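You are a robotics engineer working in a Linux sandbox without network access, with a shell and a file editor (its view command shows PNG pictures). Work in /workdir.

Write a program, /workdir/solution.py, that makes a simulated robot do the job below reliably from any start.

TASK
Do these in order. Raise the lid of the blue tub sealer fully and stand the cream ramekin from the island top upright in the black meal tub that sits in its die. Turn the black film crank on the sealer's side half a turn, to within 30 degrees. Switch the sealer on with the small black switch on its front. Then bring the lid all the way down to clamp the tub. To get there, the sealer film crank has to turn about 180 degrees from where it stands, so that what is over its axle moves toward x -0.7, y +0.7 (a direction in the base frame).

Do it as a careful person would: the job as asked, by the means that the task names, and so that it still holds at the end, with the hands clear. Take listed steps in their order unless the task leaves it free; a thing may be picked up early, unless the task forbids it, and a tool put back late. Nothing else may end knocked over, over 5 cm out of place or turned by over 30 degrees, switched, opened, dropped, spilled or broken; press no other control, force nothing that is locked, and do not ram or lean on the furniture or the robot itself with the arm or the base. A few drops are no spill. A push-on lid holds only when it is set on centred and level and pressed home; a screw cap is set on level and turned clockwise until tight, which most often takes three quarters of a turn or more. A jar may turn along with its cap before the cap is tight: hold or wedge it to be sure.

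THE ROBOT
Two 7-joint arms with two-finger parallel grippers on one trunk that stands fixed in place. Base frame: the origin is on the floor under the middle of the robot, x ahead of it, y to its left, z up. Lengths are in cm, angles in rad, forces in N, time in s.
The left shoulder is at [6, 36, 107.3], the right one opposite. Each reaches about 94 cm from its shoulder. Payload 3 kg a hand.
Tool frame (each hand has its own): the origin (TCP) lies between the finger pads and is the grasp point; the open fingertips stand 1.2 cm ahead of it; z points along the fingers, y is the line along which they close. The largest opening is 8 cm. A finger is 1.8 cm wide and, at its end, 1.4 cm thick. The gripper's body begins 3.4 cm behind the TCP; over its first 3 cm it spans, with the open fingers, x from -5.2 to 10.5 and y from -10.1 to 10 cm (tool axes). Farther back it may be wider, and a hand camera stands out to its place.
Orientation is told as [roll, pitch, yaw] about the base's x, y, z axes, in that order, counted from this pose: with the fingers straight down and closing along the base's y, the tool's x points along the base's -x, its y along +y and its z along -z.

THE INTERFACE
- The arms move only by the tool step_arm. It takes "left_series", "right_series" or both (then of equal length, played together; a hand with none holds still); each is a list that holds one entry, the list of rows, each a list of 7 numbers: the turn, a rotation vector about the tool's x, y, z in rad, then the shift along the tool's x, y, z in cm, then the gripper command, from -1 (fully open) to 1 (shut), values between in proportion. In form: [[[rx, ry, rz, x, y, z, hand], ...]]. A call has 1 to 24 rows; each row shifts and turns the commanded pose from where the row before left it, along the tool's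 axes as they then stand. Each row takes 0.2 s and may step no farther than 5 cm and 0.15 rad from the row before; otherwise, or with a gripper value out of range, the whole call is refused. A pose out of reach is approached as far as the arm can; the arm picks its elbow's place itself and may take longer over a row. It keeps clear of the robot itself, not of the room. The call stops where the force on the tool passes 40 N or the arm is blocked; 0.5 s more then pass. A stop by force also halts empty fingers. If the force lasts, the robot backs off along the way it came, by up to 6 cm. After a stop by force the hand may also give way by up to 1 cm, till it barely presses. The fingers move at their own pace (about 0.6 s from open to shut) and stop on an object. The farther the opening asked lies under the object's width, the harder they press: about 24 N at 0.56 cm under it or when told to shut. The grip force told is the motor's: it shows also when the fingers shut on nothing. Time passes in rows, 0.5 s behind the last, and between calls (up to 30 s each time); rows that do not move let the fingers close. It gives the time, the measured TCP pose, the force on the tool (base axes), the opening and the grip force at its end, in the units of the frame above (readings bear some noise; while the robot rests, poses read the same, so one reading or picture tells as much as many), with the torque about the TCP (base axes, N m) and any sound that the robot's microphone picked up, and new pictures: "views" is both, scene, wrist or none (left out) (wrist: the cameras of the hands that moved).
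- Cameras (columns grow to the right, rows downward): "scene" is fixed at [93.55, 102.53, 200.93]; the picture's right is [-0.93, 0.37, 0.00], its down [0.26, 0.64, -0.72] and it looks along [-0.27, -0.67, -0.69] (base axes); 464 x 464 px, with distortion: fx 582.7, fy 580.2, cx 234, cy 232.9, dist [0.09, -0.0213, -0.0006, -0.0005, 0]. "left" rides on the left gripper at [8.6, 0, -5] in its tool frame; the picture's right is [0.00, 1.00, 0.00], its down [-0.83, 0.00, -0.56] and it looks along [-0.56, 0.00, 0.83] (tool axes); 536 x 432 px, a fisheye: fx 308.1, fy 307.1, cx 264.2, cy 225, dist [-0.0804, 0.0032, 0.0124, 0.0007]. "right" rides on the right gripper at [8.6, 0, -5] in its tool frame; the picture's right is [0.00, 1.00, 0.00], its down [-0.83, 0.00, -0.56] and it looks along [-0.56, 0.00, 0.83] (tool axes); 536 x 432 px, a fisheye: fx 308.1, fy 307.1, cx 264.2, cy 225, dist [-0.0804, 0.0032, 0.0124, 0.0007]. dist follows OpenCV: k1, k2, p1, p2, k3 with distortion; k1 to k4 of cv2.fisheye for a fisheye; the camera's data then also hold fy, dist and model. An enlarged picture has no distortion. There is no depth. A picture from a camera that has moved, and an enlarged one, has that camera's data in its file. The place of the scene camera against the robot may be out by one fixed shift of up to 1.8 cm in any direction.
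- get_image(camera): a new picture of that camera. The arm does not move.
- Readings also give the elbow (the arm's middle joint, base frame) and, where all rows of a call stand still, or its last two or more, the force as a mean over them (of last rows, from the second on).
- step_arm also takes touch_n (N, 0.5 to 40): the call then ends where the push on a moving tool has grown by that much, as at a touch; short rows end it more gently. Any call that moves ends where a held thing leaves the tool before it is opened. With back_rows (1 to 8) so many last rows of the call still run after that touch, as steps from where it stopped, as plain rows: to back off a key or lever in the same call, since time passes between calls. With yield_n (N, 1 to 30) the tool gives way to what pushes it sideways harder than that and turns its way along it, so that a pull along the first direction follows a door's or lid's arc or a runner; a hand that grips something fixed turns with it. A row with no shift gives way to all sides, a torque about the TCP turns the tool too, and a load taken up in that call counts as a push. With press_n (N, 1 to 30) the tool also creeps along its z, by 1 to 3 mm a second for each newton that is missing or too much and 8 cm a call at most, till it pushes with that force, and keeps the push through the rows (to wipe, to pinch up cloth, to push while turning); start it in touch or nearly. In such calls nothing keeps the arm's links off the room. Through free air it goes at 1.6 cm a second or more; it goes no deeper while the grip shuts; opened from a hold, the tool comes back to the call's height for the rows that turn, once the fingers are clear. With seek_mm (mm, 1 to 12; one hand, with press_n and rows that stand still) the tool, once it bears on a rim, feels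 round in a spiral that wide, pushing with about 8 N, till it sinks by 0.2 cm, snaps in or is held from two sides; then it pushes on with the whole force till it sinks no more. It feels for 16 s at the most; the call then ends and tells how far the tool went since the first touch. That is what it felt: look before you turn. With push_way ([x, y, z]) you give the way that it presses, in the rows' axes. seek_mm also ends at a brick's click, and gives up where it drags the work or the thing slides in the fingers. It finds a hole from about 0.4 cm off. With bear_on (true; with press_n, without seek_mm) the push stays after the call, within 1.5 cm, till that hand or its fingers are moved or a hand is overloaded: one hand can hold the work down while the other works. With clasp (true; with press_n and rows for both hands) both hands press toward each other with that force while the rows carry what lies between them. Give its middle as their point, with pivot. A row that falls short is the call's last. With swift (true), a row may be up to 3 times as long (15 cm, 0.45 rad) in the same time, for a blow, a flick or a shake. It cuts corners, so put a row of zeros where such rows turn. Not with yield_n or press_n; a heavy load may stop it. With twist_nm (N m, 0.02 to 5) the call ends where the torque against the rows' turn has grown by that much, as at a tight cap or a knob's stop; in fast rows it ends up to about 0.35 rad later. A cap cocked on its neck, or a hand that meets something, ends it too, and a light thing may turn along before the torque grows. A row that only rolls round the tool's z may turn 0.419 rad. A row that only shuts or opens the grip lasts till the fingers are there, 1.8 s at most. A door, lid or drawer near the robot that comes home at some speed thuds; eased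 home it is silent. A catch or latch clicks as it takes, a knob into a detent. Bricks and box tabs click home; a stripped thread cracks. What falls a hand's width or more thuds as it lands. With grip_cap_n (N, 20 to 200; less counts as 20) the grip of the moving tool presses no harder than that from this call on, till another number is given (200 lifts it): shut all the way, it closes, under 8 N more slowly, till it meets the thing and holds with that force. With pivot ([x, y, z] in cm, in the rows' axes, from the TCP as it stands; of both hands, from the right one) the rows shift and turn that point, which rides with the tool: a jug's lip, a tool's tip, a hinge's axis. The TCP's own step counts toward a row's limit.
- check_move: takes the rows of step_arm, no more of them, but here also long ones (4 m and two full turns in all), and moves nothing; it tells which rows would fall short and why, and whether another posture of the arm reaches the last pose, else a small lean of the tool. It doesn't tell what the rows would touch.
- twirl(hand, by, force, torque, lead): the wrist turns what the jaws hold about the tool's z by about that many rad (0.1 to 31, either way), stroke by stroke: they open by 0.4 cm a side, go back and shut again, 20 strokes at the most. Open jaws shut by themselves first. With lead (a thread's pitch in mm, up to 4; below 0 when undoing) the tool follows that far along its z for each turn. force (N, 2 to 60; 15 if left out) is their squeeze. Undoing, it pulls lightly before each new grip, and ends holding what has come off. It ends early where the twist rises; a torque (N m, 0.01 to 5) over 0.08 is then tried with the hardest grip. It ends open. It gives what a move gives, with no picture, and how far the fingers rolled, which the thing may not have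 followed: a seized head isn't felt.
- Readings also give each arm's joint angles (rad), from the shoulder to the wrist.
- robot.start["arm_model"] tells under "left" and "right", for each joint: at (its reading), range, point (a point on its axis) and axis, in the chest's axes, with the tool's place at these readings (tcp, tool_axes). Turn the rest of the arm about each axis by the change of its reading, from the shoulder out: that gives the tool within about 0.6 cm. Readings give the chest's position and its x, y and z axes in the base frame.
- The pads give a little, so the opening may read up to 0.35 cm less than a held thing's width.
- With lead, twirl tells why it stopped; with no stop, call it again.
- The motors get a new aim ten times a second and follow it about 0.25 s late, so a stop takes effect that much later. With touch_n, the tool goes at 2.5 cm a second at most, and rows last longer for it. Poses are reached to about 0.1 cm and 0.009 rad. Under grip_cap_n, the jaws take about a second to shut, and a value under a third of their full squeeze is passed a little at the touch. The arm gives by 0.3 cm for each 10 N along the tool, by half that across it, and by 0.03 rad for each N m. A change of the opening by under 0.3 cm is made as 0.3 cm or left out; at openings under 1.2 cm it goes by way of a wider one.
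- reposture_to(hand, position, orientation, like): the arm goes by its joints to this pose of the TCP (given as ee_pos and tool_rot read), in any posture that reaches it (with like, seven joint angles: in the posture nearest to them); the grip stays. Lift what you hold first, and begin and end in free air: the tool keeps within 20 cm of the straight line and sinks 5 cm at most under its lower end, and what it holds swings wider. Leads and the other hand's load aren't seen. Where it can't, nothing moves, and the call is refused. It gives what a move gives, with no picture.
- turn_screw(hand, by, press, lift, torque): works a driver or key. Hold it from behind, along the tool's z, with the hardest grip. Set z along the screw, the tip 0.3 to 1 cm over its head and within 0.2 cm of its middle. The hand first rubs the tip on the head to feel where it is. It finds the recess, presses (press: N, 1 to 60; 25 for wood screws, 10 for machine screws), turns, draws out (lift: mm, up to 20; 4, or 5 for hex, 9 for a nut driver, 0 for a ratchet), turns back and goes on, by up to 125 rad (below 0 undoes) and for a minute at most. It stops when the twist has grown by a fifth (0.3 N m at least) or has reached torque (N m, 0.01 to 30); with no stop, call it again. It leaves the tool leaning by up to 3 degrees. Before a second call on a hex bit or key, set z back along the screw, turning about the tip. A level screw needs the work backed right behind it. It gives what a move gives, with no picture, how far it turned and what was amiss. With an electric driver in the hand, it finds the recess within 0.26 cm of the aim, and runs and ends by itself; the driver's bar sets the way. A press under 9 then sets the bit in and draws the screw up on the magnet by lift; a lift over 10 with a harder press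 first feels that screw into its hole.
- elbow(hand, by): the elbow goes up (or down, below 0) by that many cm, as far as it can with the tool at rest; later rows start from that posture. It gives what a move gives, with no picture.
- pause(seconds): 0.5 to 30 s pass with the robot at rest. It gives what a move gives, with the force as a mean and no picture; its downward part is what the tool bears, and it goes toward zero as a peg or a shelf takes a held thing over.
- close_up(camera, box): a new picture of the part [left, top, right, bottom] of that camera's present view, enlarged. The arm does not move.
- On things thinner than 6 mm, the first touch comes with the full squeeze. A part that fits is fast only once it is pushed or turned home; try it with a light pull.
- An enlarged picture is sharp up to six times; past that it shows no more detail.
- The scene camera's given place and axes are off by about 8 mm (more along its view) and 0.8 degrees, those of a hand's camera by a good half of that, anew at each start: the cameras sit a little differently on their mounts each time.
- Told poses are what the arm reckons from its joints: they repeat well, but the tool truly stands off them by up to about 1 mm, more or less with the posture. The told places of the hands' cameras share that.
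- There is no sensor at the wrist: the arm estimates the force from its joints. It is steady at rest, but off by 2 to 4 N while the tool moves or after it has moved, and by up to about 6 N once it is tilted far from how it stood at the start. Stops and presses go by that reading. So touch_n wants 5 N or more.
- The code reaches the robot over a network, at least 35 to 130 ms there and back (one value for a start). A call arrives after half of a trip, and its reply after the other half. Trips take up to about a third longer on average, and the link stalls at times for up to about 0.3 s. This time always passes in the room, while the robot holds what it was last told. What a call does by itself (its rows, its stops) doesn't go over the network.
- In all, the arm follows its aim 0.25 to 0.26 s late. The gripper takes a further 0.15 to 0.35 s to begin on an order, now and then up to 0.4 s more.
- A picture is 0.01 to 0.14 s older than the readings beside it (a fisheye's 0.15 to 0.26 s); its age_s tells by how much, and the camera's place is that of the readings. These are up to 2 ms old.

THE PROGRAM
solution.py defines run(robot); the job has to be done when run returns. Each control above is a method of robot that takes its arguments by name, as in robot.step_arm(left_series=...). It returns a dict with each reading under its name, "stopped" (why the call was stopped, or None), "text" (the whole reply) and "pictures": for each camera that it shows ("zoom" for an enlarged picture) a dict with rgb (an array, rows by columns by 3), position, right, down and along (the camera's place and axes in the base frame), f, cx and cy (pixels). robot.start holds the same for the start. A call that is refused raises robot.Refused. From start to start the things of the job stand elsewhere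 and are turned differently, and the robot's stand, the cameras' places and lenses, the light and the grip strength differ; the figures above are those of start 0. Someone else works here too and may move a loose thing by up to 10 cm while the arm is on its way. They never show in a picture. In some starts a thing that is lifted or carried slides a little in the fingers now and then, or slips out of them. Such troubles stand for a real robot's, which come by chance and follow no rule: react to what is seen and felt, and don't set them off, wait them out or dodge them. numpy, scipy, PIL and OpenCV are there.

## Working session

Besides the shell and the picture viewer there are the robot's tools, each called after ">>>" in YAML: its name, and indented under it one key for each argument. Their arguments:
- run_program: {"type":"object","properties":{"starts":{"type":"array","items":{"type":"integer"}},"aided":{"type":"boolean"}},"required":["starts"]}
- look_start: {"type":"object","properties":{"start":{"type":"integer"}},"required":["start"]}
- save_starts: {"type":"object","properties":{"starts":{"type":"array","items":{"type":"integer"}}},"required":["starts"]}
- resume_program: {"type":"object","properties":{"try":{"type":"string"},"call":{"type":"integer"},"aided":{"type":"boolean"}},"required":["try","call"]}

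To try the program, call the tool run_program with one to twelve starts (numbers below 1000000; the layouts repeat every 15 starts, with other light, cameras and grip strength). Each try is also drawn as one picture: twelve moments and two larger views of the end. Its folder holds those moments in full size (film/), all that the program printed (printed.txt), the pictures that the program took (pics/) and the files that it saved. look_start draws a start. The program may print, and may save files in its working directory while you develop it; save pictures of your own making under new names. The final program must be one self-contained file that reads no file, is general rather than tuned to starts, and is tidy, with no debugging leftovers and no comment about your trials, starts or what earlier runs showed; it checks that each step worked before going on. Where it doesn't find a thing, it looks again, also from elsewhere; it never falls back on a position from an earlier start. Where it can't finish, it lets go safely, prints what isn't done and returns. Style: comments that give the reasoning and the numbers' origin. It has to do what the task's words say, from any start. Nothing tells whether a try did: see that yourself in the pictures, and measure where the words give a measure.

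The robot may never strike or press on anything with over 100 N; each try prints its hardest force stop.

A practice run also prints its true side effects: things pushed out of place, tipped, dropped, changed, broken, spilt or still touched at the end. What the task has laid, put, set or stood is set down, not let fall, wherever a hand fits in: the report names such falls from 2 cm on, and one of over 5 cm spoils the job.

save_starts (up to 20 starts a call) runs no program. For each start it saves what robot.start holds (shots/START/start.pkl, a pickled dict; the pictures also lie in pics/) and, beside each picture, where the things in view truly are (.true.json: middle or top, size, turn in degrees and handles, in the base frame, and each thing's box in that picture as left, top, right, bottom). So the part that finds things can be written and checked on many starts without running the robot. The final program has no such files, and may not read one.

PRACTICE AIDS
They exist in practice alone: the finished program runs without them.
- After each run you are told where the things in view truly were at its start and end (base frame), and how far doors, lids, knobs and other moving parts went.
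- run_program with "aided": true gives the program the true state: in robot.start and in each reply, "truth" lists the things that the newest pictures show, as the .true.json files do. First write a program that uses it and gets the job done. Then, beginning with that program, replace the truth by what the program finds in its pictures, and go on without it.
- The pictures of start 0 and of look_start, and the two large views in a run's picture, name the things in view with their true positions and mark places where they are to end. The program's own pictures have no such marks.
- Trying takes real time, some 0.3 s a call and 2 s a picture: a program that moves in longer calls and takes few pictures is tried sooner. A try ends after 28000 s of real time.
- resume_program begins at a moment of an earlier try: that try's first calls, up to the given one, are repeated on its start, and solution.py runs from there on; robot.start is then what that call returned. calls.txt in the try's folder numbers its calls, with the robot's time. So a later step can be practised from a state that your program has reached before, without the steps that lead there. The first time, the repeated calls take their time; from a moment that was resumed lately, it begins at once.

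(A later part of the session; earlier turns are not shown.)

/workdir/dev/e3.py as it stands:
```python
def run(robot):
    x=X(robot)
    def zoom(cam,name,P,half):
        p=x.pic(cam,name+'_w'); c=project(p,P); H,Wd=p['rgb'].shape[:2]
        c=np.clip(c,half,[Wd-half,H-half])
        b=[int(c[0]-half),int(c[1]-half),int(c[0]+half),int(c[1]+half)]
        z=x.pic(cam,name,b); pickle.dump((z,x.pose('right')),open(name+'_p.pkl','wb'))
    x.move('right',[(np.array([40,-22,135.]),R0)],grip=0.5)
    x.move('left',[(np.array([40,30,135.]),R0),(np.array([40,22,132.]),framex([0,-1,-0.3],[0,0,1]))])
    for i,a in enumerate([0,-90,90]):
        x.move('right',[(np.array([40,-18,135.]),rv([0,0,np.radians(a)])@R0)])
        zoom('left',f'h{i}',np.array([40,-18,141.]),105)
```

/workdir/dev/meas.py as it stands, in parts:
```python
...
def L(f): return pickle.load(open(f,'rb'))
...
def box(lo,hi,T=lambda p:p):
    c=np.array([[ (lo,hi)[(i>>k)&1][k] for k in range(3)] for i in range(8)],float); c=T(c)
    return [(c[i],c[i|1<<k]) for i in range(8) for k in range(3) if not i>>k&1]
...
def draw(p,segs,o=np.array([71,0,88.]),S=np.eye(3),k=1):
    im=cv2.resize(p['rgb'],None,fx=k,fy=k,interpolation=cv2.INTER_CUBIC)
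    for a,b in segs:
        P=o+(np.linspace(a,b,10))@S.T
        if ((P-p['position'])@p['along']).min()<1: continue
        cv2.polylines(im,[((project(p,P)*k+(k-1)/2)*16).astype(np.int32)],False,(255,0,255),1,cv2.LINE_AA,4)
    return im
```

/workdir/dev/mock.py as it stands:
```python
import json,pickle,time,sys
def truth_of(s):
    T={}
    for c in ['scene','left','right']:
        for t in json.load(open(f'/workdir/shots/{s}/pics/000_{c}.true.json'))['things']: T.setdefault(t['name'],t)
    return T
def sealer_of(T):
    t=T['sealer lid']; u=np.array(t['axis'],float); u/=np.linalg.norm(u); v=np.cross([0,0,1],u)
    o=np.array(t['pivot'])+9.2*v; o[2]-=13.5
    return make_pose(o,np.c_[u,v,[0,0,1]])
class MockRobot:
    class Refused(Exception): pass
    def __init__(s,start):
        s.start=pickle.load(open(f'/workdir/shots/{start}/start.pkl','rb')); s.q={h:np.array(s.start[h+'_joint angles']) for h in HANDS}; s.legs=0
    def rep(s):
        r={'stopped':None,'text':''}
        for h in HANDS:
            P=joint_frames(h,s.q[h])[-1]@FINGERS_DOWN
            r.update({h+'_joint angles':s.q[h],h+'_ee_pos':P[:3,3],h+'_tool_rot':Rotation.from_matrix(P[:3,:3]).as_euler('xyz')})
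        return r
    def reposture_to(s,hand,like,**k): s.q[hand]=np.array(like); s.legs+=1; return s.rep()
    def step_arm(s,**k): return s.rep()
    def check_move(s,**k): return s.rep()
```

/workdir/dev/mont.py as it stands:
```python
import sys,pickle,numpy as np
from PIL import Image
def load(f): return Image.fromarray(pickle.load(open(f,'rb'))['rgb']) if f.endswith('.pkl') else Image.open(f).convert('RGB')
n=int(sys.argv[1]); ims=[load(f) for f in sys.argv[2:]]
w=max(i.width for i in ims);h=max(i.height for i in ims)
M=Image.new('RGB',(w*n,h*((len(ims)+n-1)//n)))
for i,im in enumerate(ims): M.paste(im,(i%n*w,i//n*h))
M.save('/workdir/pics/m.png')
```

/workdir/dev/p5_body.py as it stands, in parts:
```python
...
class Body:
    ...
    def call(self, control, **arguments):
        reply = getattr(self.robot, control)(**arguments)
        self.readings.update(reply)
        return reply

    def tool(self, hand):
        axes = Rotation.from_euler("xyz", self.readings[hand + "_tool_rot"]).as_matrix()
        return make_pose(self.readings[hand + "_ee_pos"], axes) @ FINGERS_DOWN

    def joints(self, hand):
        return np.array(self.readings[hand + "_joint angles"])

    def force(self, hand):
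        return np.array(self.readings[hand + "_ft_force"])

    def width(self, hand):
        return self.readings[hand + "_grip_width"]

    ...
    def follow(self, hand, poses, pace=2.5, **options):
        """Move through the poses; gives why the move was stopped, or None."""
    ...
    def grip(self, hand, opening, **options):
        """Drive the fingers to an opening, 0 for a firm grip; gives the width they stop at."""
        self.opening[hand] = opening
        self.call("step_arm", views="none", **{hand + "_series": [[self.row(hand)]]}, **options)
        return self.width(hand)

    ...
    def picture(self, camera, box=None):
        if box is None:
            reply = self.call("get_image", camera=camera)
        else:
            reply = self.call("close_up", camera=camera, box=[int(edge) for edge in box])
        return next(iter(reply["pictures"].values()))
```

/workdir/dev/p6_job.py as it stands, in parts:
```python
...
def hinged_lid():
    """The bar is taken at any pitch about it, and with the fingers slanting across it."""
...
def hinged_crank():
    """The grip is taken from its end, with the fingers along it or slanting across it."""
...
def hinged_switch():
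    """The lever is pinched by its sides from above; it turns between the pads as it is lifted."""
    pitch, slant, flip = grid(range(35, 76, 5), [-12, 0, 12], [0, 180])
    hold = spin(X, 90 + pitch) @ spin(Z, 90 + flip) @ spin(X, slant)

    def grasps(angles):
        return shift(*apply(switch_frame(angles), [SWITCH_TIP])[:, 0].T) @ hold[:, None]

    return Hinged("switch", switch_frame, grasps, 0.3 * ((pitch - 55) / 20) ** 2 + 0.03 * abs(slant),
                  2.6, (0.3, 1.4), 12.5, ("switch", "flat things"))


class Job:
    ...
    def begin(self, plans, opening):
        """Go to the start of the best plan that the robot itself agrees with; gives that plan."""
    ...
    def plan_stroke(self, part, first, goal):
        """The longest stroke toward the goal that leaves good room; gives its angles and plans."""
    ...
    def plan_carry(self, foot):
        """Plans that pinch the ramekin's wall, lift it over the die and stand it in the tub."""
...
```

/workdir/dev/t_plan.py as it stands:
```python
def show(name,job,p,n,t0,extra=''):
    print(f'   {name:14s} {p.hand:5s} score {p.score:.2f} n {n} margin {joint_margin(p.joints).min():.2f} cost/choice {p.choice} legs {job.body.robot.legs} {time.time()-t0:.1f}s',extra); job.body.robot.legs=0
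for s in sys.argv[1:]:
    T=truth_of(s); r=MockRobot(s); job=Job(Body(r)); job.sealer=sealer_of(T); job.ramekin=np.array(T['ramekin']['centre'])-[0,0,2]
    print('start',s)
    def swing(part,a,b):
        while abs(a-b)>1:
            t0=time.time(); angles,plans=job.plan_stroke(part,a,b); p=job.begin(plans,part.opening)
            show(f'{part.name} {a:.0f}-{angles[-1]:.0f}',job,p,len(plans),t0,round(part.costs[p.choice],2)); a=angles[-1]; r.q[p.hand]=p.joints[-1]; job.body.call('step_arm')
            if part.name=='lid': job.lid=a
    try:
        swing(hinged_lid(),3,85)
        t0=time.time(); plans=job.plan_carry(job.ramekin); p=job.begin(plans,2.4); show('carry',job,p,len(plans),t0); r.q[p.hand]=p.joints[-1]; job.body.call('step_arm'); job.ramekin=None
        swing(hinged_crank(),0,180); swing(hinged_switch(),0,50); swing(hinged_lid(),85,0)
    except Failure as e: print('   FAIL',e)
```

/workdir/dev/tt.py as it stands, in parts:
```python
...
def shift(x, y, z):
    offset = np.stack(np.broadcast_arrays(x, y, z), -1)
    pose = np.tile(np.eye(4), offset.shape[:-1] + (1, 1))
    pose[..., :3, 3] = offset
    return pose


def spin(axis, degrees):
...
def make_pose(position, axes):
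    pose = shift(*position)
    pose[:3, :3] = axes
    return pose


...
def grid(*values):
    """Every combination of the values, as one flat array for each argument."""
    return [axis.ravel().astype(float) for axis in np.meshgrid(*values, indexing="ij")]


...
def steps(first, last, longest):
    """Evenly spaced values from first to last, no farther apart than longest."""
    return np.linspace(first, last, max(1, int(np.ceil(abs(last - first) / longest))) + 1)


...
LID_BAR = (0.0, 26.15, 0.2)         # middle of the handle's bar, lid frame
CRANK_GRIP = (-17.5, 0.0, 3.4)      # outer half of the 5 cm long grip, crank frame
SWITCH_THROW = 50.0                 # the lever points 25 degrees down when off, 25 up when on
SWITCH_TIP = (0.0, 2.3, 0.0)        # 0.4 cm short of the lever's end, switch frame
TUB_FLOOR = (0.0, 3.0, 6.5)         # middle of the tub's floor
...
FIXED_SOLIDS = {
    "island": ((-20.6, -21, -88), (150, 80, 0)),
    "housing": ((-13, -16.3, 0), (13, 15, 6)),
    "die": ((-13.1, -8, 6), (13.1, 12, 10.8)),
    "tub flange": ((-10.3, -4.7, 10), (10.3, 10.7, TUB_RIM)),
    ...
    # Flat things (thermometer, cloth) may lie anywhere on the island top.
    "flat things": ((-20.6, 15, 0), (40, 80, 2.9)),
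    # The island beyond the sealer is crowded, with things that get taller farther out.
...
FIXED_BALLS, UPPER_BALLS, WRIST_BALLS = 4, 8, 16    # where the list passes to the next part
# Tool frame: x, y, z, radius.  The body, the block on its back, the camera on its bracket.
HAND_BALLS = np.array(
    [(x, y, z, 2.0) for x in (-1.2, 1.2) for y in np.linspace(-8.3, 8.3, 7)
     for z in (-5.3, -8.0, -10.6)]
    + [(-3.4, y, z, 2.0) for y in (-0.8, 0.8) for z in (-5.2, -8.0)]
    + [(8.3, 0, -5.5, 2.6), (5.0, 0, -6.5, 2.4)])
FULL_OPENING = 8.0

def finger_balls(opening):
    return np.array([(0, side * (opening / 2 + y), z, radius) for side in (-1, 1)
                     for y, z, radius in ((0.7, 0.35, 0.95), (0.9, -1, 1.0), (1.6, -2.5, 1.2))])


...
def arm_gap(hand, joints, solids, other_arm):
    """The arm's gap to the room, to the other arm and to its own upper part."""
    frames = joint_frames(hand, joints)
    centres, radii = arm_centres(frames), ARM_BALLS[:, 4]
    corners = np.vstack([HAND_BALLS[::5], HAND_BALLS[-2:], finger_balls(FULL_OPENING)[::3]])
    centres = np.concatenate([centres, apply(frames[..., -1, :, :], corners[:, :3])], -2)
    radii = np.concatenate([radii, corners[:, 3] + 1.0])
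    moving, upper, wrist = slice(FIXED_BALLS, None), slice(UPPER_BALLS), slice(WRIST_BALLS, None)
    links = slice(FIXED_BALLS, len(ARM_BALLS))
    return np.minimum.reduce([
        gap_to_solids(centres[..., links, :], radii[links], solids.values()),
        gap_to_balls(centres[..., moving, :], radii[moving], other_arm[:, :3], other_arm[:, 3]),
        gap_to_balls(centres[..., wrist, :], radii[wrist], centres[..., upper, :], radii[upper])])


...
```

View /workdir/pics/m.png

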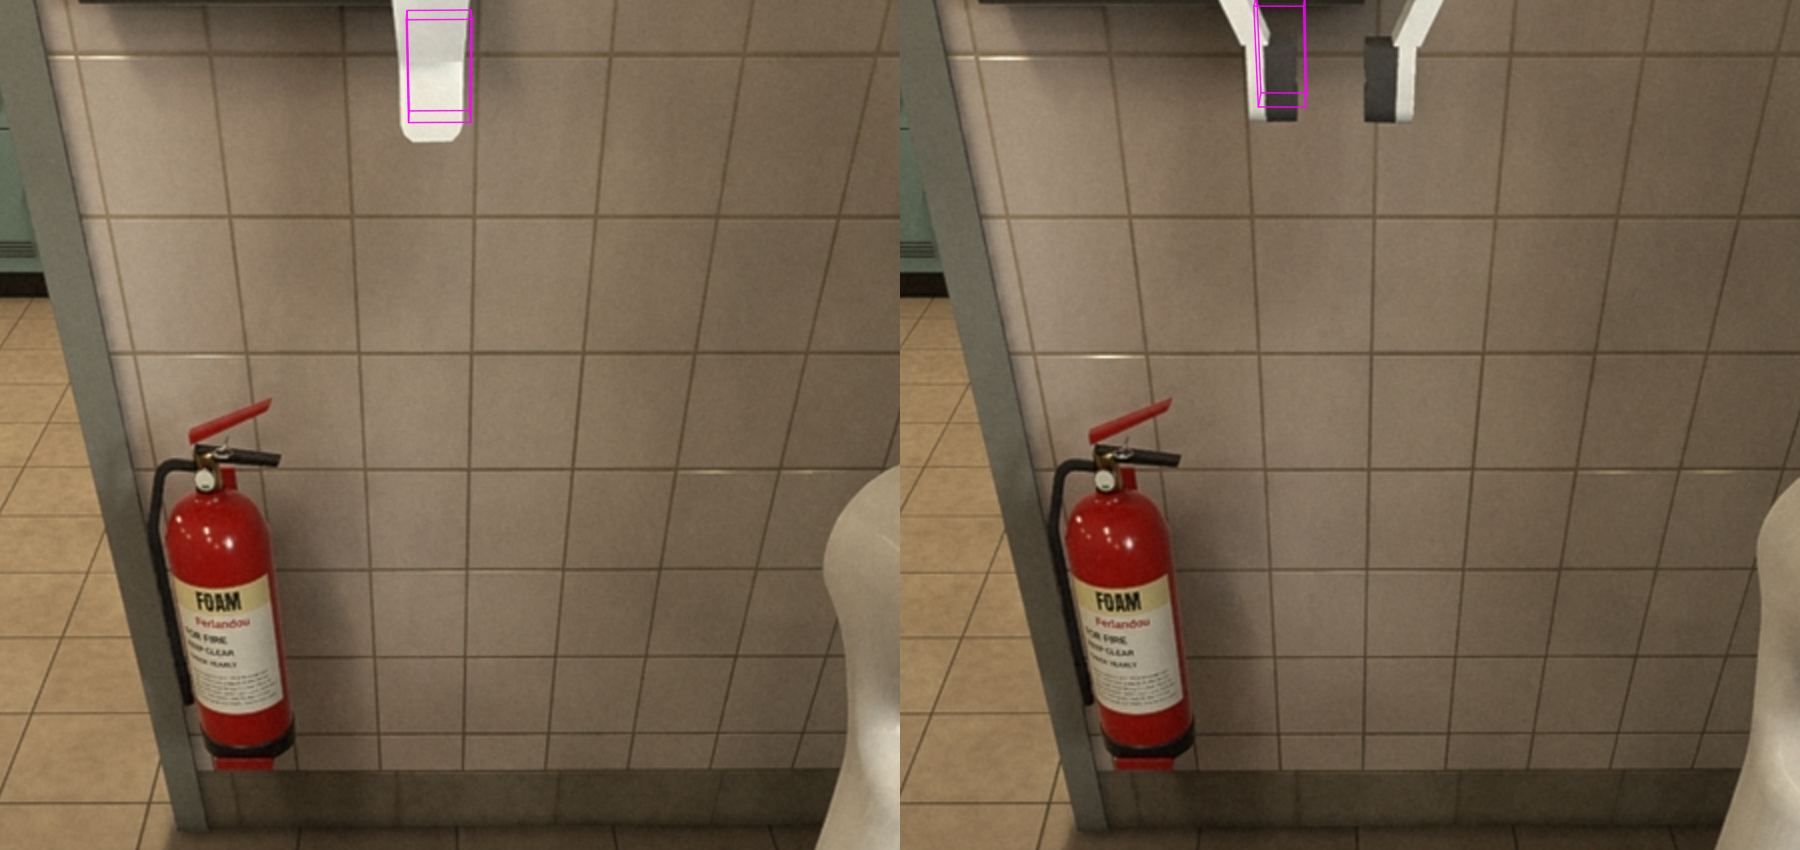

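```bash
cd /workdir; sed -i 's/(np.array(\[40,22,132.\]),framex(\[0,-1,-0.3\],\[0,0,1\]))/(np.array([40,25,134.]),framex([0,-1,-0.3],[0,0,1])),(np.array([40,22,131.]),framex([0,-1,0.25],[0,0,1]))/; s/\[0,-90,90\]/[0,-90]/; s/,105)/,85)/' dev/e3.py; cat dev/xk.py dev/e3.py > solution.py
```

```text
(no output)
```

>>> run_program:
  starts: [1]
  aided: true

```text
start 1: the program ran to its end; ended at 13 s after 9 calls; force stops 0; side effects: none; picture: runs/005_start1/film.png
truly, at the start (base frame, cm): sealer lid middle [71.0, 2.4, 101.6], turned to 3.0 degrees (shut 0.0, open 85.0); ramekin middle [59.7, 31.3, 90.0], turned 3.0 degrees; sealer film crank middle [70.0, -13.7, 97.2], turned to -0.0 degrees (shut 0.0, open 360.0); tub sealer power switch middle [81.0, 16.4, 90.9], turned to -0.0 degrees (shut 0.0, open 50.0)
truly, at the end (base frame, cm): sealer lid middle [71.0, 2.4, 101.6], turned to 3.0 degrees (shut 0.0, open 85.0); ramekin middle [59.7, 31.3, 90.0], turned 3.0 degrees; sealer film crank middle [70.0, -13.7, 97.2], turned to -0.0 degrees (shut 0.0, open 360.0); tub sealer power switch middle [81.0, 16.4, 90.9], turned to -0.0 degrees (shut 0.0, open 50.0)
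truly, parts that move: sealer lid turns from 0 (shut) to 85 (open) degrees: 3 at the start, 3 to 3 on the way, 3 at the end; sealer film crank turns from 0 (shut) to 360 (open) degrees: -0 at the start, -0 to -0 on the way, -0 at the end; tub sealer power switch turns from 0 (shut) to 50 (open) degrees: -0 at the start, -0 to -0 on the way, -0 at the end
right t 1.4 err [-0.01 -0.01 -0.07] 0.006 F [0.3, -0.7, 0.7] w 2.04 q [0.386, -0.492, 0.0, 1.84, 0.005, 1.794, 0.384] 
left t 8.2 err [0.   0.06 0.02] 0.003 F [0.7, -0.3, -1.2] w 8.0 q [0.307, -0.696, -0.431, 2.62, 1.532, 1.587, 1.18] 
right t 9.1 err [ 0.03 -0.01  0.01] 0.003 F [0.1, -1.7, 0.7] w 2.04 q [0.4, -0.442, 0.059, 1.794, 0.026, 1.789, 0.457] 
right t 12.7 err [ 0.02 -0.01  0.01] 0.012 F [1.2, -0.7, 0.4] w 2.04 q [0.103, -0.461, 0.262, 1.791, 0.11, 1.799, 1.944]
```

```bash
cd /workdir/dev; python3 -c "
from meas import *
from PIL import Image
out=[]
for i in (0,1):
  z,(p,R)=L(f'../runs/005_start1/h{i}_p.pkl')
  segs=box([-3.2,-10.2,-12.6],[3.2,10.2,-3.4])+box([-5.2,-2,-8.4],[-3.2,2,-3.4])+box([-.9,1,-1],[.9,2.4,1.2])
  out.append(draw(z,segs,o=p,S=R,k=1))
Image.fromarray(np.hstack(out)).save('../pics/m.png')
"
```

```text
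(no output)
```

View /workdir/pics/m.png

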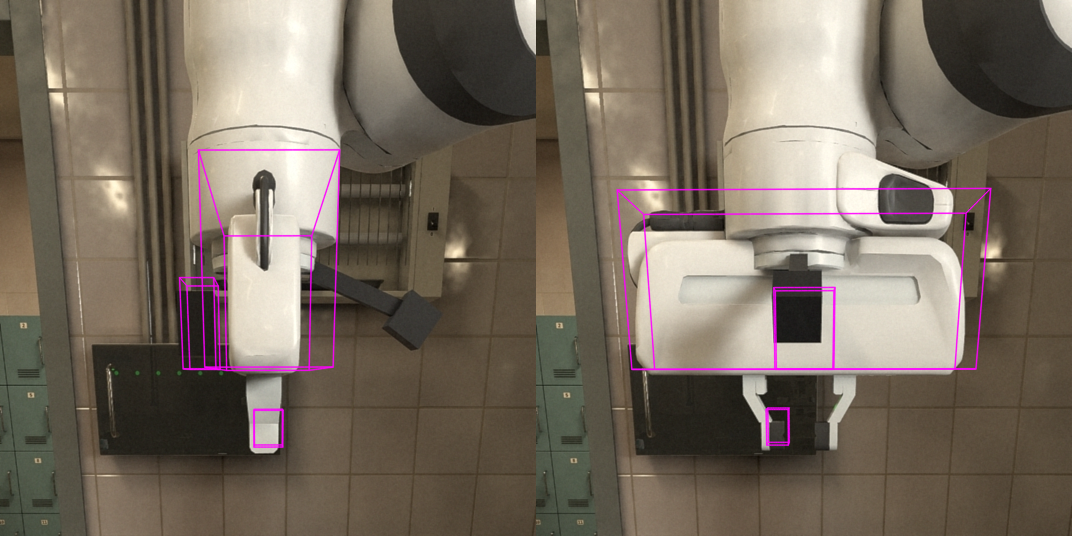

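```bash
cd /workdir/dev; python3 - <<'E'
import re
s=open('p2_arm.py').read()
a=s.index('HAND_BALLS = np.array('); b=s.index('FULL_OPENING = 8.0')
s=s[:a]+'''HAND_BALLS = np.array(
    [(x, y, z, 1.2) for y in np.linspace(-9, 9, 10) for z in (-4.5, -6.8, -9.1) for x in (-0.9, 0.9)]
    + [(-4.3, y, z, 1.0) for y in (-1.3, 1.3) for z in (-4.3, -7.5)]
    + [(0, 8.8, -10.8, 1.5), (5.5, 0, -8.2, 1.3), (8.8, 0, -6.3, 2.2)])
'''+s[b:]
s=s.replace("The body, the block on its back, the camera on its bracket.","The body, the block on its back, the plug, the camera's bracket\n# and the camera.")
open('p2_arm.py','w').write(s)
s=open('p3_plan.py').read()
s=s.replace("HAND_BALLS[::5], HAND_BALLS[-2:], finger_balls(FULL_OPENING)[::3]","HAND_BALLS[::7], HAND_BALLS[-3:], finger_balls(FULL_OPENING)[::3]")
open('p3_plan.py','w').write(s)
s=open('p1_base.py').read()
s=s.replace("CRANK_GRIP = (-17.5, 0.0, 3.4)      # outer half of the 5 cm long grip, crank frame","CRANK_GRIP = (-18.2, 0.0, 3.4)      # 1.1 cm from the end of the 5 cm long grip, crank frame")
s=s.replace("(-20.6, -21, -88)","(-20.4, -21, -88)").replace("(-20.6, 15, 0)","(-20.4, 15, 0)").replace("(13.1, 12, 10.8)","(13.1, 11.8, 10.7)")
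open('p1_base.py','w').write(s)
s=open('p6_job.py').read()
s=s.replace("grid(range(35, 76, 5), [-12, 0, 12], [0, 180])","grid(range(40, 91, 4), [-5, 0, 5], [0, 180])")
s=s.replace("spin(Z, 90 + flip) @ spin(X, slant)\n","spin(Z, 90 + flip) @ spin(X, slant) @ shift(0, 0, -0.5)\n")
s=s.replace("0.3 * ((pitch - 55) / 20) ** 2 + 0.03 * abs(slant)","0.03 * abs(slant)")
open('p6_job.py','w').write(s)
s=open('p1_base.py').read()
s=s.replace("SWITCH_TIP = (0.0, 2.3, 0.0)        # 0.4 cm short of the lever's end, switch frame","SWITCH_TIP = (0.0, 2.5, 0.0)        # 0.2 cm short of the lever's end, switch frame")
open('p1_base.py','w').write(s)
E
cat p1_base.py p2_arm.py p3_plan.py p5_body.py p6_job.py mock.py t_plan.py > tt.py; export OMP_NUM_THREADS=1 OPENBLAS_NUM_THREADS=1; (python3 tt.py 0 14 4 > o1.txt &  python3 tt.py 13 1 3  > o2.txt; wait); cat o1.txt o2.txt
cat > e4.py <<'E'
def sealer_of(t):
    u=np.array(t['axis'],float); u/=np.linalg.norm(u); v=np.cross([0,0,1],u)
    o=np.array(t['pivot'])+9.2*v; o[2]-=13.5
    return make_pose(o,np.c_[u,v,[0,0,1]])
def extra(r): return [l for l in r['text'].split('\n') if not l.startswith(('left_','right_','chest','t:','left joints','right joints'))]
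def run(robot):
    body=Body(robot); job=Job(body); T={t['name']:t for t in robot.start['truth']}
    job.sealer=sealer_of(T['sealer lid']); job.ramekin=np.array(T['ramekin']['centre'])-[0,0,2]
    def now():
        r=body.call('get_image',camera='scene'); return {t['name'][-5:]:t.get('now',t['centre']) for t in r['truth'] if 'sealer' in t['name'] or 'ramek' in t['name']}
    def st(tag,h,goal):
        r=body.readings; print(tag,'F',np.round(job.sealer[:3,:3].T@body.force(h),1),'w',body.width(h),'err',np.round(job.sealer[:3,:3].T@(body.tool(h)-goal)[:3,3],2),r['stopped'],extra(r),now())
    def swing(part,a,b,tail=()):
        while abs(a-b)>1:
            angles,plans=job.plan_stroke(part,a,b); p=job.begin(plans,part.opening); h=p.hand
            print(part.name,h,angles[0],angles[-1],p.score,'joint diff',np.round(body.joints(h)-p.joints[0],3))
            print(body.follow(h,p.path[1:3],touch_n=10)); body.grip(h,0); st('grip',h,p.path[2])
            A=list(angles[3:-1:3])+[angles[-1]]+(list(tail) if abs(angles[-1]-b)<1 else [])
            for x in A:
                g=job.sealer@part.grasps(steps(a,x,4)[1:])[p.choice]; s=body.follow(h,g); st(f'  {x:.0f}',h,g[-1]); a=x
                if s: break
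            a=angles[-1]
            body.grip(h,part.opening); body.follow(h,[body.tool(h)@shift(0,0,-7)]); print('released',now(),'joint diff',np.round(body.joints(h)-p.joints[-1],2))
            if part.name=='lid': job.lid=a
    swing(hinged_lid(),3,83,[85,86,87])
    print(robot.check_move(left_series=[[[0,0,0,0,0,-1,0]]])['text'][:300]); print(robot.check_move(left_series=[[[0,0,0,0,0,150,0]]])['text'][:400])
    p=job.begin(job.plan_carry(job.ramekin),2.4); h=p.hand
    body.picture(h)
    print(body.follow(h,p.path[1:4],touch_n=8)); body.picture(h); body.grip(h,0); st('ramekin',h,p.path[3])
    print(body.follow(h,p.path[4:7])); st('lifted',h,p.path[6]); body.picture(h)
    print(body.follow(h,p.path[7:20])); st('over',h,p.path[19]); body.picture(h)
    print(body.follow(h,[p.path[20]@shift(0,0,1)],touch_n=6,pace=0.25)); st('down',h,p.path[20])
    body.grip(h,2.4); body.follow(h,p.path[21:]); st('up',h,p.path[-1]); body.picture(h); job.ramekin=None
    swing(hinged_crank(),0,180)
    swing(hinged_switch(),0,25,[37,50,55])
    swing(hinged_lid(),85,6,[3,2,1,0,-1])
E
cat p1_base.py p2_arm.py p3_plan.py p5_body.py p6_job.py e4.py > ../solution.py
```

```text
start 0
   lid 3-48       left  score 2.56 n 151 margin 0.44 cost/choice 175 legs 7 0.6s 0.0
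   lid 48-85      left  score 2.24 n 25 margin 0.35 cost/choice 9 legs 3 0.1s 0.3
   carry          left  score 1.39 n 43 margin 0.66 cost/choice 462 legs 3 0.2s 
   crank 0-180    right score 1.91 n 57 margin 0.36 cost/choice 85 legs 6 0.2s 0.0
   switch 0-50    left  score 2.44 n 92 margin 0.82 cost/choice 57 legs 6 0.1s 0.0
   lid 85-55      left  score 2.05 n 5 margin 0.41 cost/choice 9 legs 4 0.2s 0.3
   lid 55-0       left  score 2.40 n 9 margin 0.43 cost/choice 65 legs 3 0.1s 0.05
start 14
   lid 3-48       left  score 2.54 n 222 margin 0.36 cost/choice 175 legs 7 0.6s 0.0
   lid 48-68      left  score 2.52 n 166 margin 0.64 cost/choice 21 legs 1 0.2s 0.12
   lid 68-78      left  score 2.43 n 116 margin 0.51 cost/choice 9 legs 2 0.1s 0.3
   lid 78-85      left  score 1.76 n 27 margin 0.19 cost/choice 9 legs 3 0.1s 0.3
   carry          left  score 2.46 n 280 margin 0.39 cost/choice 153 legs 3 0.4s 
   crank 0-180    right score 1.92 n 59 margin 0.47 cost/choice 85 legs 5 0.1s 0.0
   switch 0-50    left  score 2.44 n 86 margin 0.92 cost/choice 57 legs 6 0.1s 0.0
   FAIL neither arm reaches the lid
start 4
   lid 3-85       right score 2.66 n 219 margin 0.72 cost/choice 49 legs 5 0.3s 0.0
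   carry          right score 2.41 n 204 margin 0.29 cost/choice 506 legs 2 0.5s 
   FAIL neither arm reaches the crank
start 13
   lid 3-85       right score 2.08 n 23 margin 0.43 cost/choice 104 legs 4 0.2s 0.5
   carry          left  score 2.43 n 32 margin 0.47 cost/choice 237 legs 7 0.4s 
   crank 0-180    left  score 0.82 n 10 margin 0.19 cost/choice 104 legs 4 0.4s 0.14
   switch 0-50    right score 1.72 n 8 margin 0.74 cost/choice 53 legs 8 0.2s 0.15
   lid 85-0       right score 1.97 n 46 margin 0.43 cost/choice 104 legs 5 0.2s 0.5
start 1
   lid 3-85       left  score 1.89 n 11 margin 0.37 cost/choice 53 legs 7 0.3s 0.09
   carry          left  score 2.63 n 664 margin 0.79 cost/choice 243 legs 2 1.0s 
   crank 0-180    left  score 1.72 n 51 margin 0.91 cost/choice 139 legs 5 1.0s 0.22
   switch 0-50    left  score 2.37 n 57 margin 0.54 cost/choice 57 legs 5 0.5s 0.0
   lid 85-38      left  score 2.45 n 120 margin 0.37 cost/choice 23 legs 3 0.2s 0.15
   lid 38-0       left  score 2.71 n 204 margin 0.60 cost/choice 63 legs 3 0.2s 0.03
start 3
   lid 3-85       right score 2.62 n 205 margin 0.59 cost/choice 51 legs 5 0.3s 0.02
   carry          right score 2.74 n 256 margin 0.74 cost/choice 50 legs 2 0.4s 
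   crank 0-63     right score 1.46 n 67 margin 0.10 cost/choice 138 legs 5 0.8s 0.24
   crank 63-180   right score 0.75 n 6 margin 0.13 cost/choice 95 legs 4 0.2s 0.05
   switch 0-50    right score 1.58 n 12 margin 0.25 cost/choice 55 legs 9 0.7s 0.15
   lid 85-0       right score 2.58 n 147 margin 0.66 cost/choice 65 legs 4 0.2s 0.05/workdir/dev/tt.py:629: UserWarning: Gimbal lock detected. Setting third angle to zero since it is not possible to uniquely determine all angles.
  if self.park(OTHER[plan.hand]) and self.travel(plan.hand, plan.joints[0]):
/workdir/dev/tt.py:450: UserWarning: Gimbal lock detected. Setting third angle to zero since it is not possible to uniquely determine all angles.
  reply = getattr(self.robot, control)(**arguments)
```

>>> run_program:
  starts: [8]
  aided: true

```text
start 8: the program ran to its end; ended at 129 s after 125 calls; force stops 0; side effects: none; picture: runs/006_start8/film.png
truly, at the start (base frame, cm): sealer lid middle [71.0, 22.4, 101.6], turned to 3.0 degrees (shut 0.0, open 85.0); ramekin middle [65.6, 48.8, 90.0], turned -163.0 degrees; sealer film crank middle [70.1, 6.3, 97.2], turned to -0.0 degrees (shut 0.0, open 360.0); tub sealer power switch middle [81.0, 36.4, 90.9], turned to -0.0 degrees (shut 0.0, open 50.0)
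truly, at the end (base frame, cm): sealer lid middle [71.0, 22.4, 101.1], turned to 0.1 degrees (shut 0.0, open 85.0); ramekin middle [70.7, 23.6, 96.9], turned 157.0 degrees; meal tub middle [71.0, 23.0, 96.7], turned 0.0 degrees; sealer film crank middle [70.1, 6.3, 96.8], turned to 179.7 degrees (shut 0.0, open 360.0); tub sealer power switch middle [81.0, 36.4, 92.3], turned to 50.0 degrees (shut 0.0, open 50.0); probe thermometer middle [72.8, 60.0, 89.1], turned 180.0 degrees; sponge middle [90.1, 31.5, 89.8]; label printer print button middle [95.5, 22.2, 94.5], slid to -0.0 (shut 0.0, open 0.5); tea towel middle [103.0, 47.0, 88.3], its own corners [[93.9, 55.2, 88.1], [93.8, 54.5, 88.3], [94.4, 54.7, 88.5], [94.7, 54.9, 88.7]], 26% lying open; fork drawer middle [75.3, 17.3, 71.0], slid to 0.0 (shut 0.0, open 38.4); label printer middle [99.0, 19.2, 91.0], turned 180.0 degrees; label printer power switch middle [103.0, 22.5, 95.4], turned to -0.0 degrees (shut 0.0, open 50.0); spray bottle middle [109.5, 31.0, 101.5], turned 90.0 degrees; printer roll cover middle [99.0, 13.5, 95.3], turned to -0.0 degrees (shut 0.0, open 95.0)
truly, parts that move: sealer lid turns from 0 (shut) to 85 (open) degrees: 3 at the start, -0 to 85 on the way, 0.1 at the end; sealer film crank turns from 0 (shut) to 360 (open) degrees: -0 at the start, -0 to 179.7 on the way, 179.7 at the end; tub sealer power switch turns from 0 (shut) to 50 (open) degrees: -0 at the start, -0 to 50 on the way, 50 at the end; label printer print button slides from 0 (shut) to 5 (open) mm: -0 at the start, -0 to -0 on the way, -0 at the end; label printer power switch turns from 0 (shut) to 50 (open) degrees: -0 at the start, -0 to -0 on the way, -0 at the end; fork drawer slides from 0 (shut) to 384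 (open) mm: 0 at the start, 0 to 0 on the way, 0 at the end; printer roll cover turns from 0 (shut) to 95 (open) degrees: -0 at the start, -0 to -0 on the way, -0 at the end; spray bottle trigger turns from 0 (shut) to 20 (open) degrees: -0 at the start, -0 to -0 on the way, -0 at the end
 -0.016]
None
grip F [2.1 0.  0.5] w 1.19 err [ 0.04 -0.01 -0.01] None [] {'r lid': 85.0, 'mekin': [70.7, 23.6, 96.9], 'crank': 179.7, 'witch': 0.0}
  25 F [  8.2  -5.3 -16.6] w 1.19 err [ 0.03 -0.22 -1.03] None [] {'r lid': 85.0, 'mekin': [70.7, 23.6, 96.9], 'crank': 179.7, 'witch': 1.2}
  37 F [  8.8  -6.1 -14.7] w 1.21 err [ 0.02 -0.06  0.35] None ['heard: click'] {'r lid': 85.0, 'mekin': [70.7, 23.6, 96.9], 'crank': 179.7, 'witch': 48.0}
  50 F [  8.6  -3.7 -16.8] w 1.19 err [ 0.02  0.11 -0.15] None [] {'r lid': 85.0, 'mekin': [70.7, 23.6, 96.9], 'crank': 179.7, 'witch': 49.1}
  55 F [ 11.1  -1.7 -21.9] w 1.19 err [ 0.03  0.2  -0.31] None [] {'r lid': 85.0, 'mekin': [70.7, 23.6, 96.9], 'crank': 179.7, 'witch': 50.0}
released {'r lid': 85.0, 'mekin': [70.7, 23.6, 96.9], 'crank': 179.7, 'witch': 50.0} joint diff [ 0.01 -0.05 -0.04 -0.    0.07  0.01 -0.03]
lid left 85.0 6.0 2.577845032096366 joint diff [-0.032 -0.006  0.043  0.006 -0.012 -0.006  0.005]
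None
grip F [ 1.   1.1 -1.4] w 1.6 err [-0.06  0.03 -0.04] None [] {'r lid': 85.0, 'mekin': [70.7, 23.6, 96.9], 'crank': 179.7, 'witch': 50.0}
  65 F [-0.8 -6.2  0.6] w 1.6 err [-0.05 -0.29  0.08] None [] {'r lid': 65.9, 'mekin': [70.7, 23.6, 96.9], 'crank': 179.7, 'witch': 50.0}
  46 F [-3.8 -5.1 -0.3] w 1.6 err [-0.04 -0.   -0.04] None [] {'r lid': 45.4, 'mekin': [70.7, 23.6, 96.9], 'crank': 179.7, 'witch': 50.0}
  26 F [-0.8 -8.4 -1.5] w 1.6 err [-0.05  0.01 -0.04] None [] {'r lid': 25.6, 'mekin': [70.7, 23.6, 96.9], 'crank': 179.7, 'witch': 50.0}
  6 F [-1.8 -7.5  0.4] w 1.6 err [-0.02  0.02  0.07] None [] {'r lid': 6.1, 'mekin': [70.7, 23.6, 96.9], 'crank': 179.7, 'witch': 50.0}
  3 F [-3.3 -7.   1. ] w 1.6 err [-0.    0.02 -0.02] None [] {'r lid': 2.9, 'mekin': [70.7, 23.6, 96.9], 'crank': 179.7, 'witch': 50.0}
  2 F [-3.4 -6.4  5. ] w 1.6 err [-0.02  0.02  0.2 ] None [] {'r lid': 2.4, 'mekin': [70.7, 23.6, 96.9], 'crank': 179.7, 'witch': 50.0}
  1 F [-5.2 -7.1 14.5] w 1.6 err [-0.03  0.01  0.46] None [] {'r lid': 1.9, 'mekin': [70.7, 23.6, 96.9], 'crank': 179.7, 'witch': 50.0}
  0 F [-6.4 -7.4 15.6] w 1.6 err [-0.03  0.03  0.02] None ['heard: click'] {'r lid': -0.0, 'mekin': [70.7, 23.6, 96.9], 'crank': 179.7, 'witch': 50.0}
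  -1 F [-11.6  -5.5  26.2] w 1.6 err [-0.03  0.02  0.47] None [] {'r lid': -0.0, 'mekin': [70.7, 23.6, 96.9], 'crank': 179.7, 'witch': 50.0}
released {'r lid': 0.1, 'mekin': [70.7, 23.6, 96.9], 'crank': 179.7, 'witch': 50.0} joint diff [-0.1   0.12  0.1  -0.03  0.06  0.06 -0.04]
```

```bash
cd /workdir/runs/006_start8; sed -n 1,62p printed.txt | grep -v '^left_\|^right_\|^chest' | sed "s/, 'mekin': \[65.6, 48.8, 90.0\]//; s/'witch': -\?0.0//" | cut -c1-200 | head -48; ls pics | grep left.png; python3 ../../dev/mont.py 3 $(ls pics/*left.png | tail -5) $(ls pics/*scene.png | tail -1)
```

```text
lid left 3.0 83.0 2.501356374038671 joint diff [ 0.02  -0.011 -0.025  0.     0.013  0.009 -0.006]
None
grip F [ 2.9 -1.   0.1] w 1.6 err [-0.01 -0.01  0.  ] None [] {'r lid': 3.0, 'crank': -0.0, }
  23 F [  7.   -1.8 -13.7] w 1.6 err [-0.   -0.    0.08] None [] {'r lid': 23.1, 'crank': -0.0, }
  43 F [  4.1   3.1 -13.4] w 1.6 err [-0.03  0.09 -0.03] None [] {'r lid': 42.8, 'crank': -0.0, }
  63 F [  4.7   4.1 -12.3] w 1.6 err [-0.04  0.11  0.05] None [] {'r lid': 62.7, 'crank': -0.0, }
  83 F [ 3.7  6.7 -8.1] w 1.6 err [-0.05  0.09  0.16] None [] {'r lid': 82.7, 'crank': -0.0, }
  85 F [ 0.6  8.7 -6.1] w 1.6 err [-0.04  0.01  0.15] None [] {'r lid': 84.9, 'crank': -0.0, }
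  86 F [-3.6 16.  -4.1] w 1.6 err [-0.06  0.42  0.13] None [] {'r lid': 85.0, 'crank': -0.0, }
  87 F [-11.5  33.9  -4.3] w 1.6 err [-0.06  0.87  0.09] None [] {'r lid': 85.0, 'crank': -0.0, }
released {'r lid': 85.0, 'crank': -0.0, } joint diff [ 0.21  0.07 -0.13 -0.14 -0.08  0.08 -0.01]
every row is in reach
left hand would fall short: row 1 (row 1: the arm is stretched; short by 77.7 cm and 0.0 rad; no clear posture reaches the last pose from here)
None
ramekin F [2.5 1.  6.5] w 0.37 err [0.15 0.03 0.25] None [] {'r lid': 85.0, 'mekin': [65.3, 49.1, 90.2], 'crank': -0.0, }
None
lifted F [ 2.4 -1.4 -4.7] w 0.32 err [ 0.07  0.02 -0.23] None [] {'r lid': 85.0, 'mekin': [65.1, 49.1, 99.6], 'crank': -0.0, }
None
over F [ 2.3 -0.6 -1.1] w 0.32 err [-0.16 -0.1  -0.13] None [] {'r lid': 85.0, 'mekin': [70.7, 23.5, 97.5], 'crank': -0.0, }
stopped in row 4 (left hand): the force on the tool changed by as much as was asked; the commanded pose now lies on the row's line, as far along as the tool got
down F [ 2.6 -2.   0. ] w 0.32 err [-0.1  -0.11  1.09] stopped in row 4 (left hand): the force on the tool changed by as much as was asked; the commanded pose now lies on the row's line, as far along 
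up F [ 1.6  0.7 -4.1] w 2.41 err [-0.05  0.02  0.  ] None [] {'r lid': 85.0, 'mekin': [70.7, 23.6, 96.9], 'crank': -0.0, }
solution.py:629: UserWarning: Gimbal lock detected. Setting third angle to zero since it is not possible to uniquely determine all angles.
  if self.park(OTHER[plan.hand]) and self.travel(plan.hand, plan.joints[0]):
crank left 0.0 180.0 1.9500949034714368 joint diff [ 0.    -0.001 -0.     0.001 -0.001 -0.002  0.003]
None
grip F [ 0.5 -4.6  0.1] w 1.79 err [-0.04  0.01 -0.03] None [] {'r lid': 85.0, 'mekin': [70.7, 23.6, 96.9], 'crank': 0.3, }
  30 F [-2.1 -1.8 -0.9] w 1.79 err [-0.04 -0.03 -0.03] None [] {'r lid': 85.0, 'mekin': [70.7, 23.6, 96.9], 'crank': 29.9, }
  60 F [-2.5 -1.8 -0.8] w 1.79 err [-0.05 -0.04  0.05] None [] {'r lid': 85.0, 'mekin': [70.7, 23.6, 96.9], 'crank': 59.1, }
  90 F [-4.7 -3.2  0.2] w 1.79 err [-0.03 -0.02  0.02] None [] {'r lid': 85.0, 'mekin': [70.7, 23.6, 96.9], 'crank': 89.6, }
  120 F [-2.3 -4.1 -0.4] w 1.79 err [-0.04 -0.    0.06] None [] {'r lid': 85.0, 'mekin': [70.7, 23.6, 96.9], 'crank': 119.1, }
  150 F [-4.5 -1.2  0.8] w 1.79 err [-0.01  0.01  0.02] None [] {'r lid': 85.0, 'mekin': [70.7, 23.6, 96.9], 'crank': 149.7, }
  180 F [-4.4  0.9  0.7] w 1.79 err [-0.01  0.02  0.01] None [] {'r lid': 85.0, 'mekin': [70.7, 23.6, 96.9], 'crank': 179.6, }
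released {'r lid': 85.0, 'mekin': [70.7, 23.6, 96.9], 'crank': 179.7, } joint diff [ 0.02 -0.01 -0.03 -0.    0.   -0.02 -0.  ]
switch left 0.0 25.0 2.3729271756771055 joint diff [ 0.022 -0.028 -0.052  0.006  0.052 -0.014 -0.016]
None
grip F [2.1 0.  0.5] w 1.19 err [ 0.04 -0.01 -0.01] None [] {'r lid': 85.0, 'mekin': [70.7, 23.6, 96.9], 'crank': 179.7, }
  25 F [  8.2  -5.3 -16.6] w 1.19 err [ 0.03 -0.22 -1.03] None [] {'r lid': 85.0, 'mekin': [70.7, 23.6, 96.9], 'crank': 179.7, 'witch': 1.2}
  37 F [  8.8  -6.1 -14.7] w 1.21 err [ 0.02 -0.06  0.35] None ['heard: click'] {'r lid': 85.0, 'mekin': [70.7, 23.6, 96.9], 'crank': 179.7, 'witch': 48.0}
  50 F [  8.6  -3.7 -16.8] w 1.19 err [ 0.02  0.11 -0.15] None [] {'r lid': 85.0, 'mekin': [70.7, 23.6, 96.9], 'crank': 179.7, 'witch': 49.1}
  55 F [ 11.1  -1.7 -21.9] w 1.19 err [ 0.03  0.2  -0.31] None [] {'r lid': 85.0, 'mekin': [70.7, 23.6, 96.9], 'crank': 179.7, 'witch': 50.0}
released {'r lid': 85.0, 'mekin': [70.7, 23.6, 96.9], 'crank': 179.7, 'witch': 50.0} joint diff [ 0.01 -0.05 -0.04 -0.    0.07  0.01 -0.03]
lid left 85.0 6.0 2.577845032096366 joint diff [-0.032 -0.006  0.043  0.006 -0.012 -0.006  0.005]
None
grip F [ 1.   1.1 -1.4] w 1.6 err [-0.06  0.03 -0.04] None [] {'r lid': 85.0, 'mekin': [70.7, 23.6, 96.9], 'crank': 179.7, 'witch': 50.0}
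  65 F [-0.8 -6.2  0.6] w 1.6 err [-0.05 -0.29  0.08] None [] {'r lid': 65.9, 'mekin': [70.7, 23.6, 96.9], 'crank': 179.7, 'witch': 50.0}
  46 F [-3.8 -5.1 -0.3] w 1.6 err [-0.04 -0.   -0.04] None [] {'r lid': 45.4, 'mekin': [70.7, 23.6, 96.9], 'crank': 179.7, 'witch': 50.0}
  26 F [-0.8 -8.4 -1.5] w 1.6 err [-0.05  0.01 -0.04] None [] {'r lid': 25.6, 'mekin': [70.7, 23.6, 96.9], 'crank': 179.7, 'witch': 50.0}
000_left.png
039_left.png
042_left.png
047_left.png
050_left.png
056_left.png
```

View /workdir/pics/m.png

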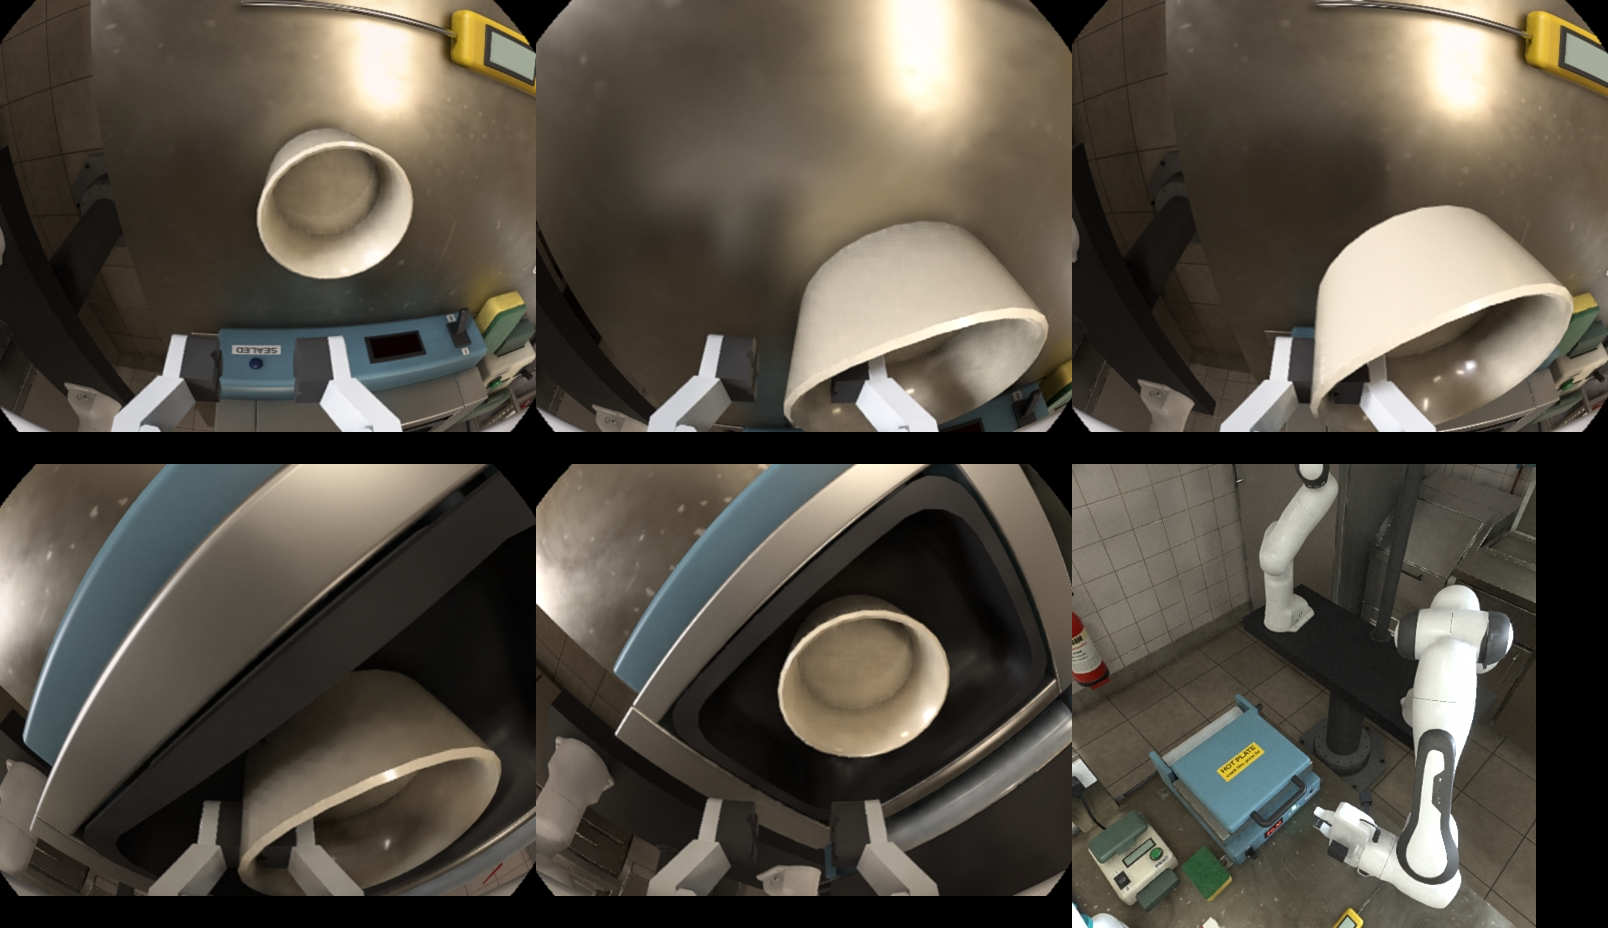

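>>> save_starts:
  starts: [15,16,17,18,19,20,21,22,23,24,25,26,27,28,29,30,34,43,44,58]

```text
shots/15: start.pkl, pics/000_scene.true.json, pics/000_right.true.json, pics/000_left.true.json
shots/16: start.pkl, pics/000_scene.true.json, pics/000_right.true.json, pics/000_left.true.json
shots/17: start.pkl, pics/000_scene.true.json, pics/000_right.true.json, pics/000_left.true.json
shots/18: start.pkl, pics/000_scene.true.json, pics/000_right.true.json, pics/000_left.true.json
shots/19: start.pkl, pics/000_scene.true.json, pics/000_right.true.json, pics/000_left.true.json
shots/20: start.pkl, pics/000_scene.true.json, pics/000_right.true.json, pics/000_left.true.json
shots/21: start.pkl, pics/000_scene.true.json, pics/000_right.true.json, pics/000_left.true.json
shots/22: start.pkl, pics/000_scene.true.json, pics/000_right.true.json, pics/000_left.true.json
shots/23: start.pkl, pics/000_scene.true.json, pics/000_right.true.json, pics/000_left.true.json
shots/24: start.pkl, pics/000_scene.true.json, pics/000_right.true.json, pics/000_left.true.json
shots/25: start.pkl, pics/000_scene.true.json, pics/000_right.true.json, pics/000_left.true.json
shots/26: start.pkl, pics/000_scene.true.json, pics/000_right.true.json, pics/000_left.true.json
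shots/27: start.pkl, pics/000_scene.true.json, pics/000_right.true.json, pics/000_left.true.json
shots/28: start.pkl, pics/000_scene.true.json, pics/000_right.true.json, pics/000_left.true.json
shots/29: start.pkl, pics/000_scene.true.json, pics/000_right.true.json, pics/000_left.true.json
shots/30: start.pkl, pics/000_scene.true.json, pics/000_right.true.json, pics/000_left.true.json
shots/34: start.pkl, pics/000_scene.true.json, pics/000_right.true.json, pics/000_left.true.json
shots/43: start.pkl, pics/000_scene.true.json, pics/000_right.true.json, pics/000_left.true.json
shots/44: start.pkl, pics/000_scene.true.json, pics/000_right.true.json, pics/000_left.true.json
shots/58: start.pkl, pics/000_scene.true.json, pics/000_right.true.json, pics/000_left.true.json
```

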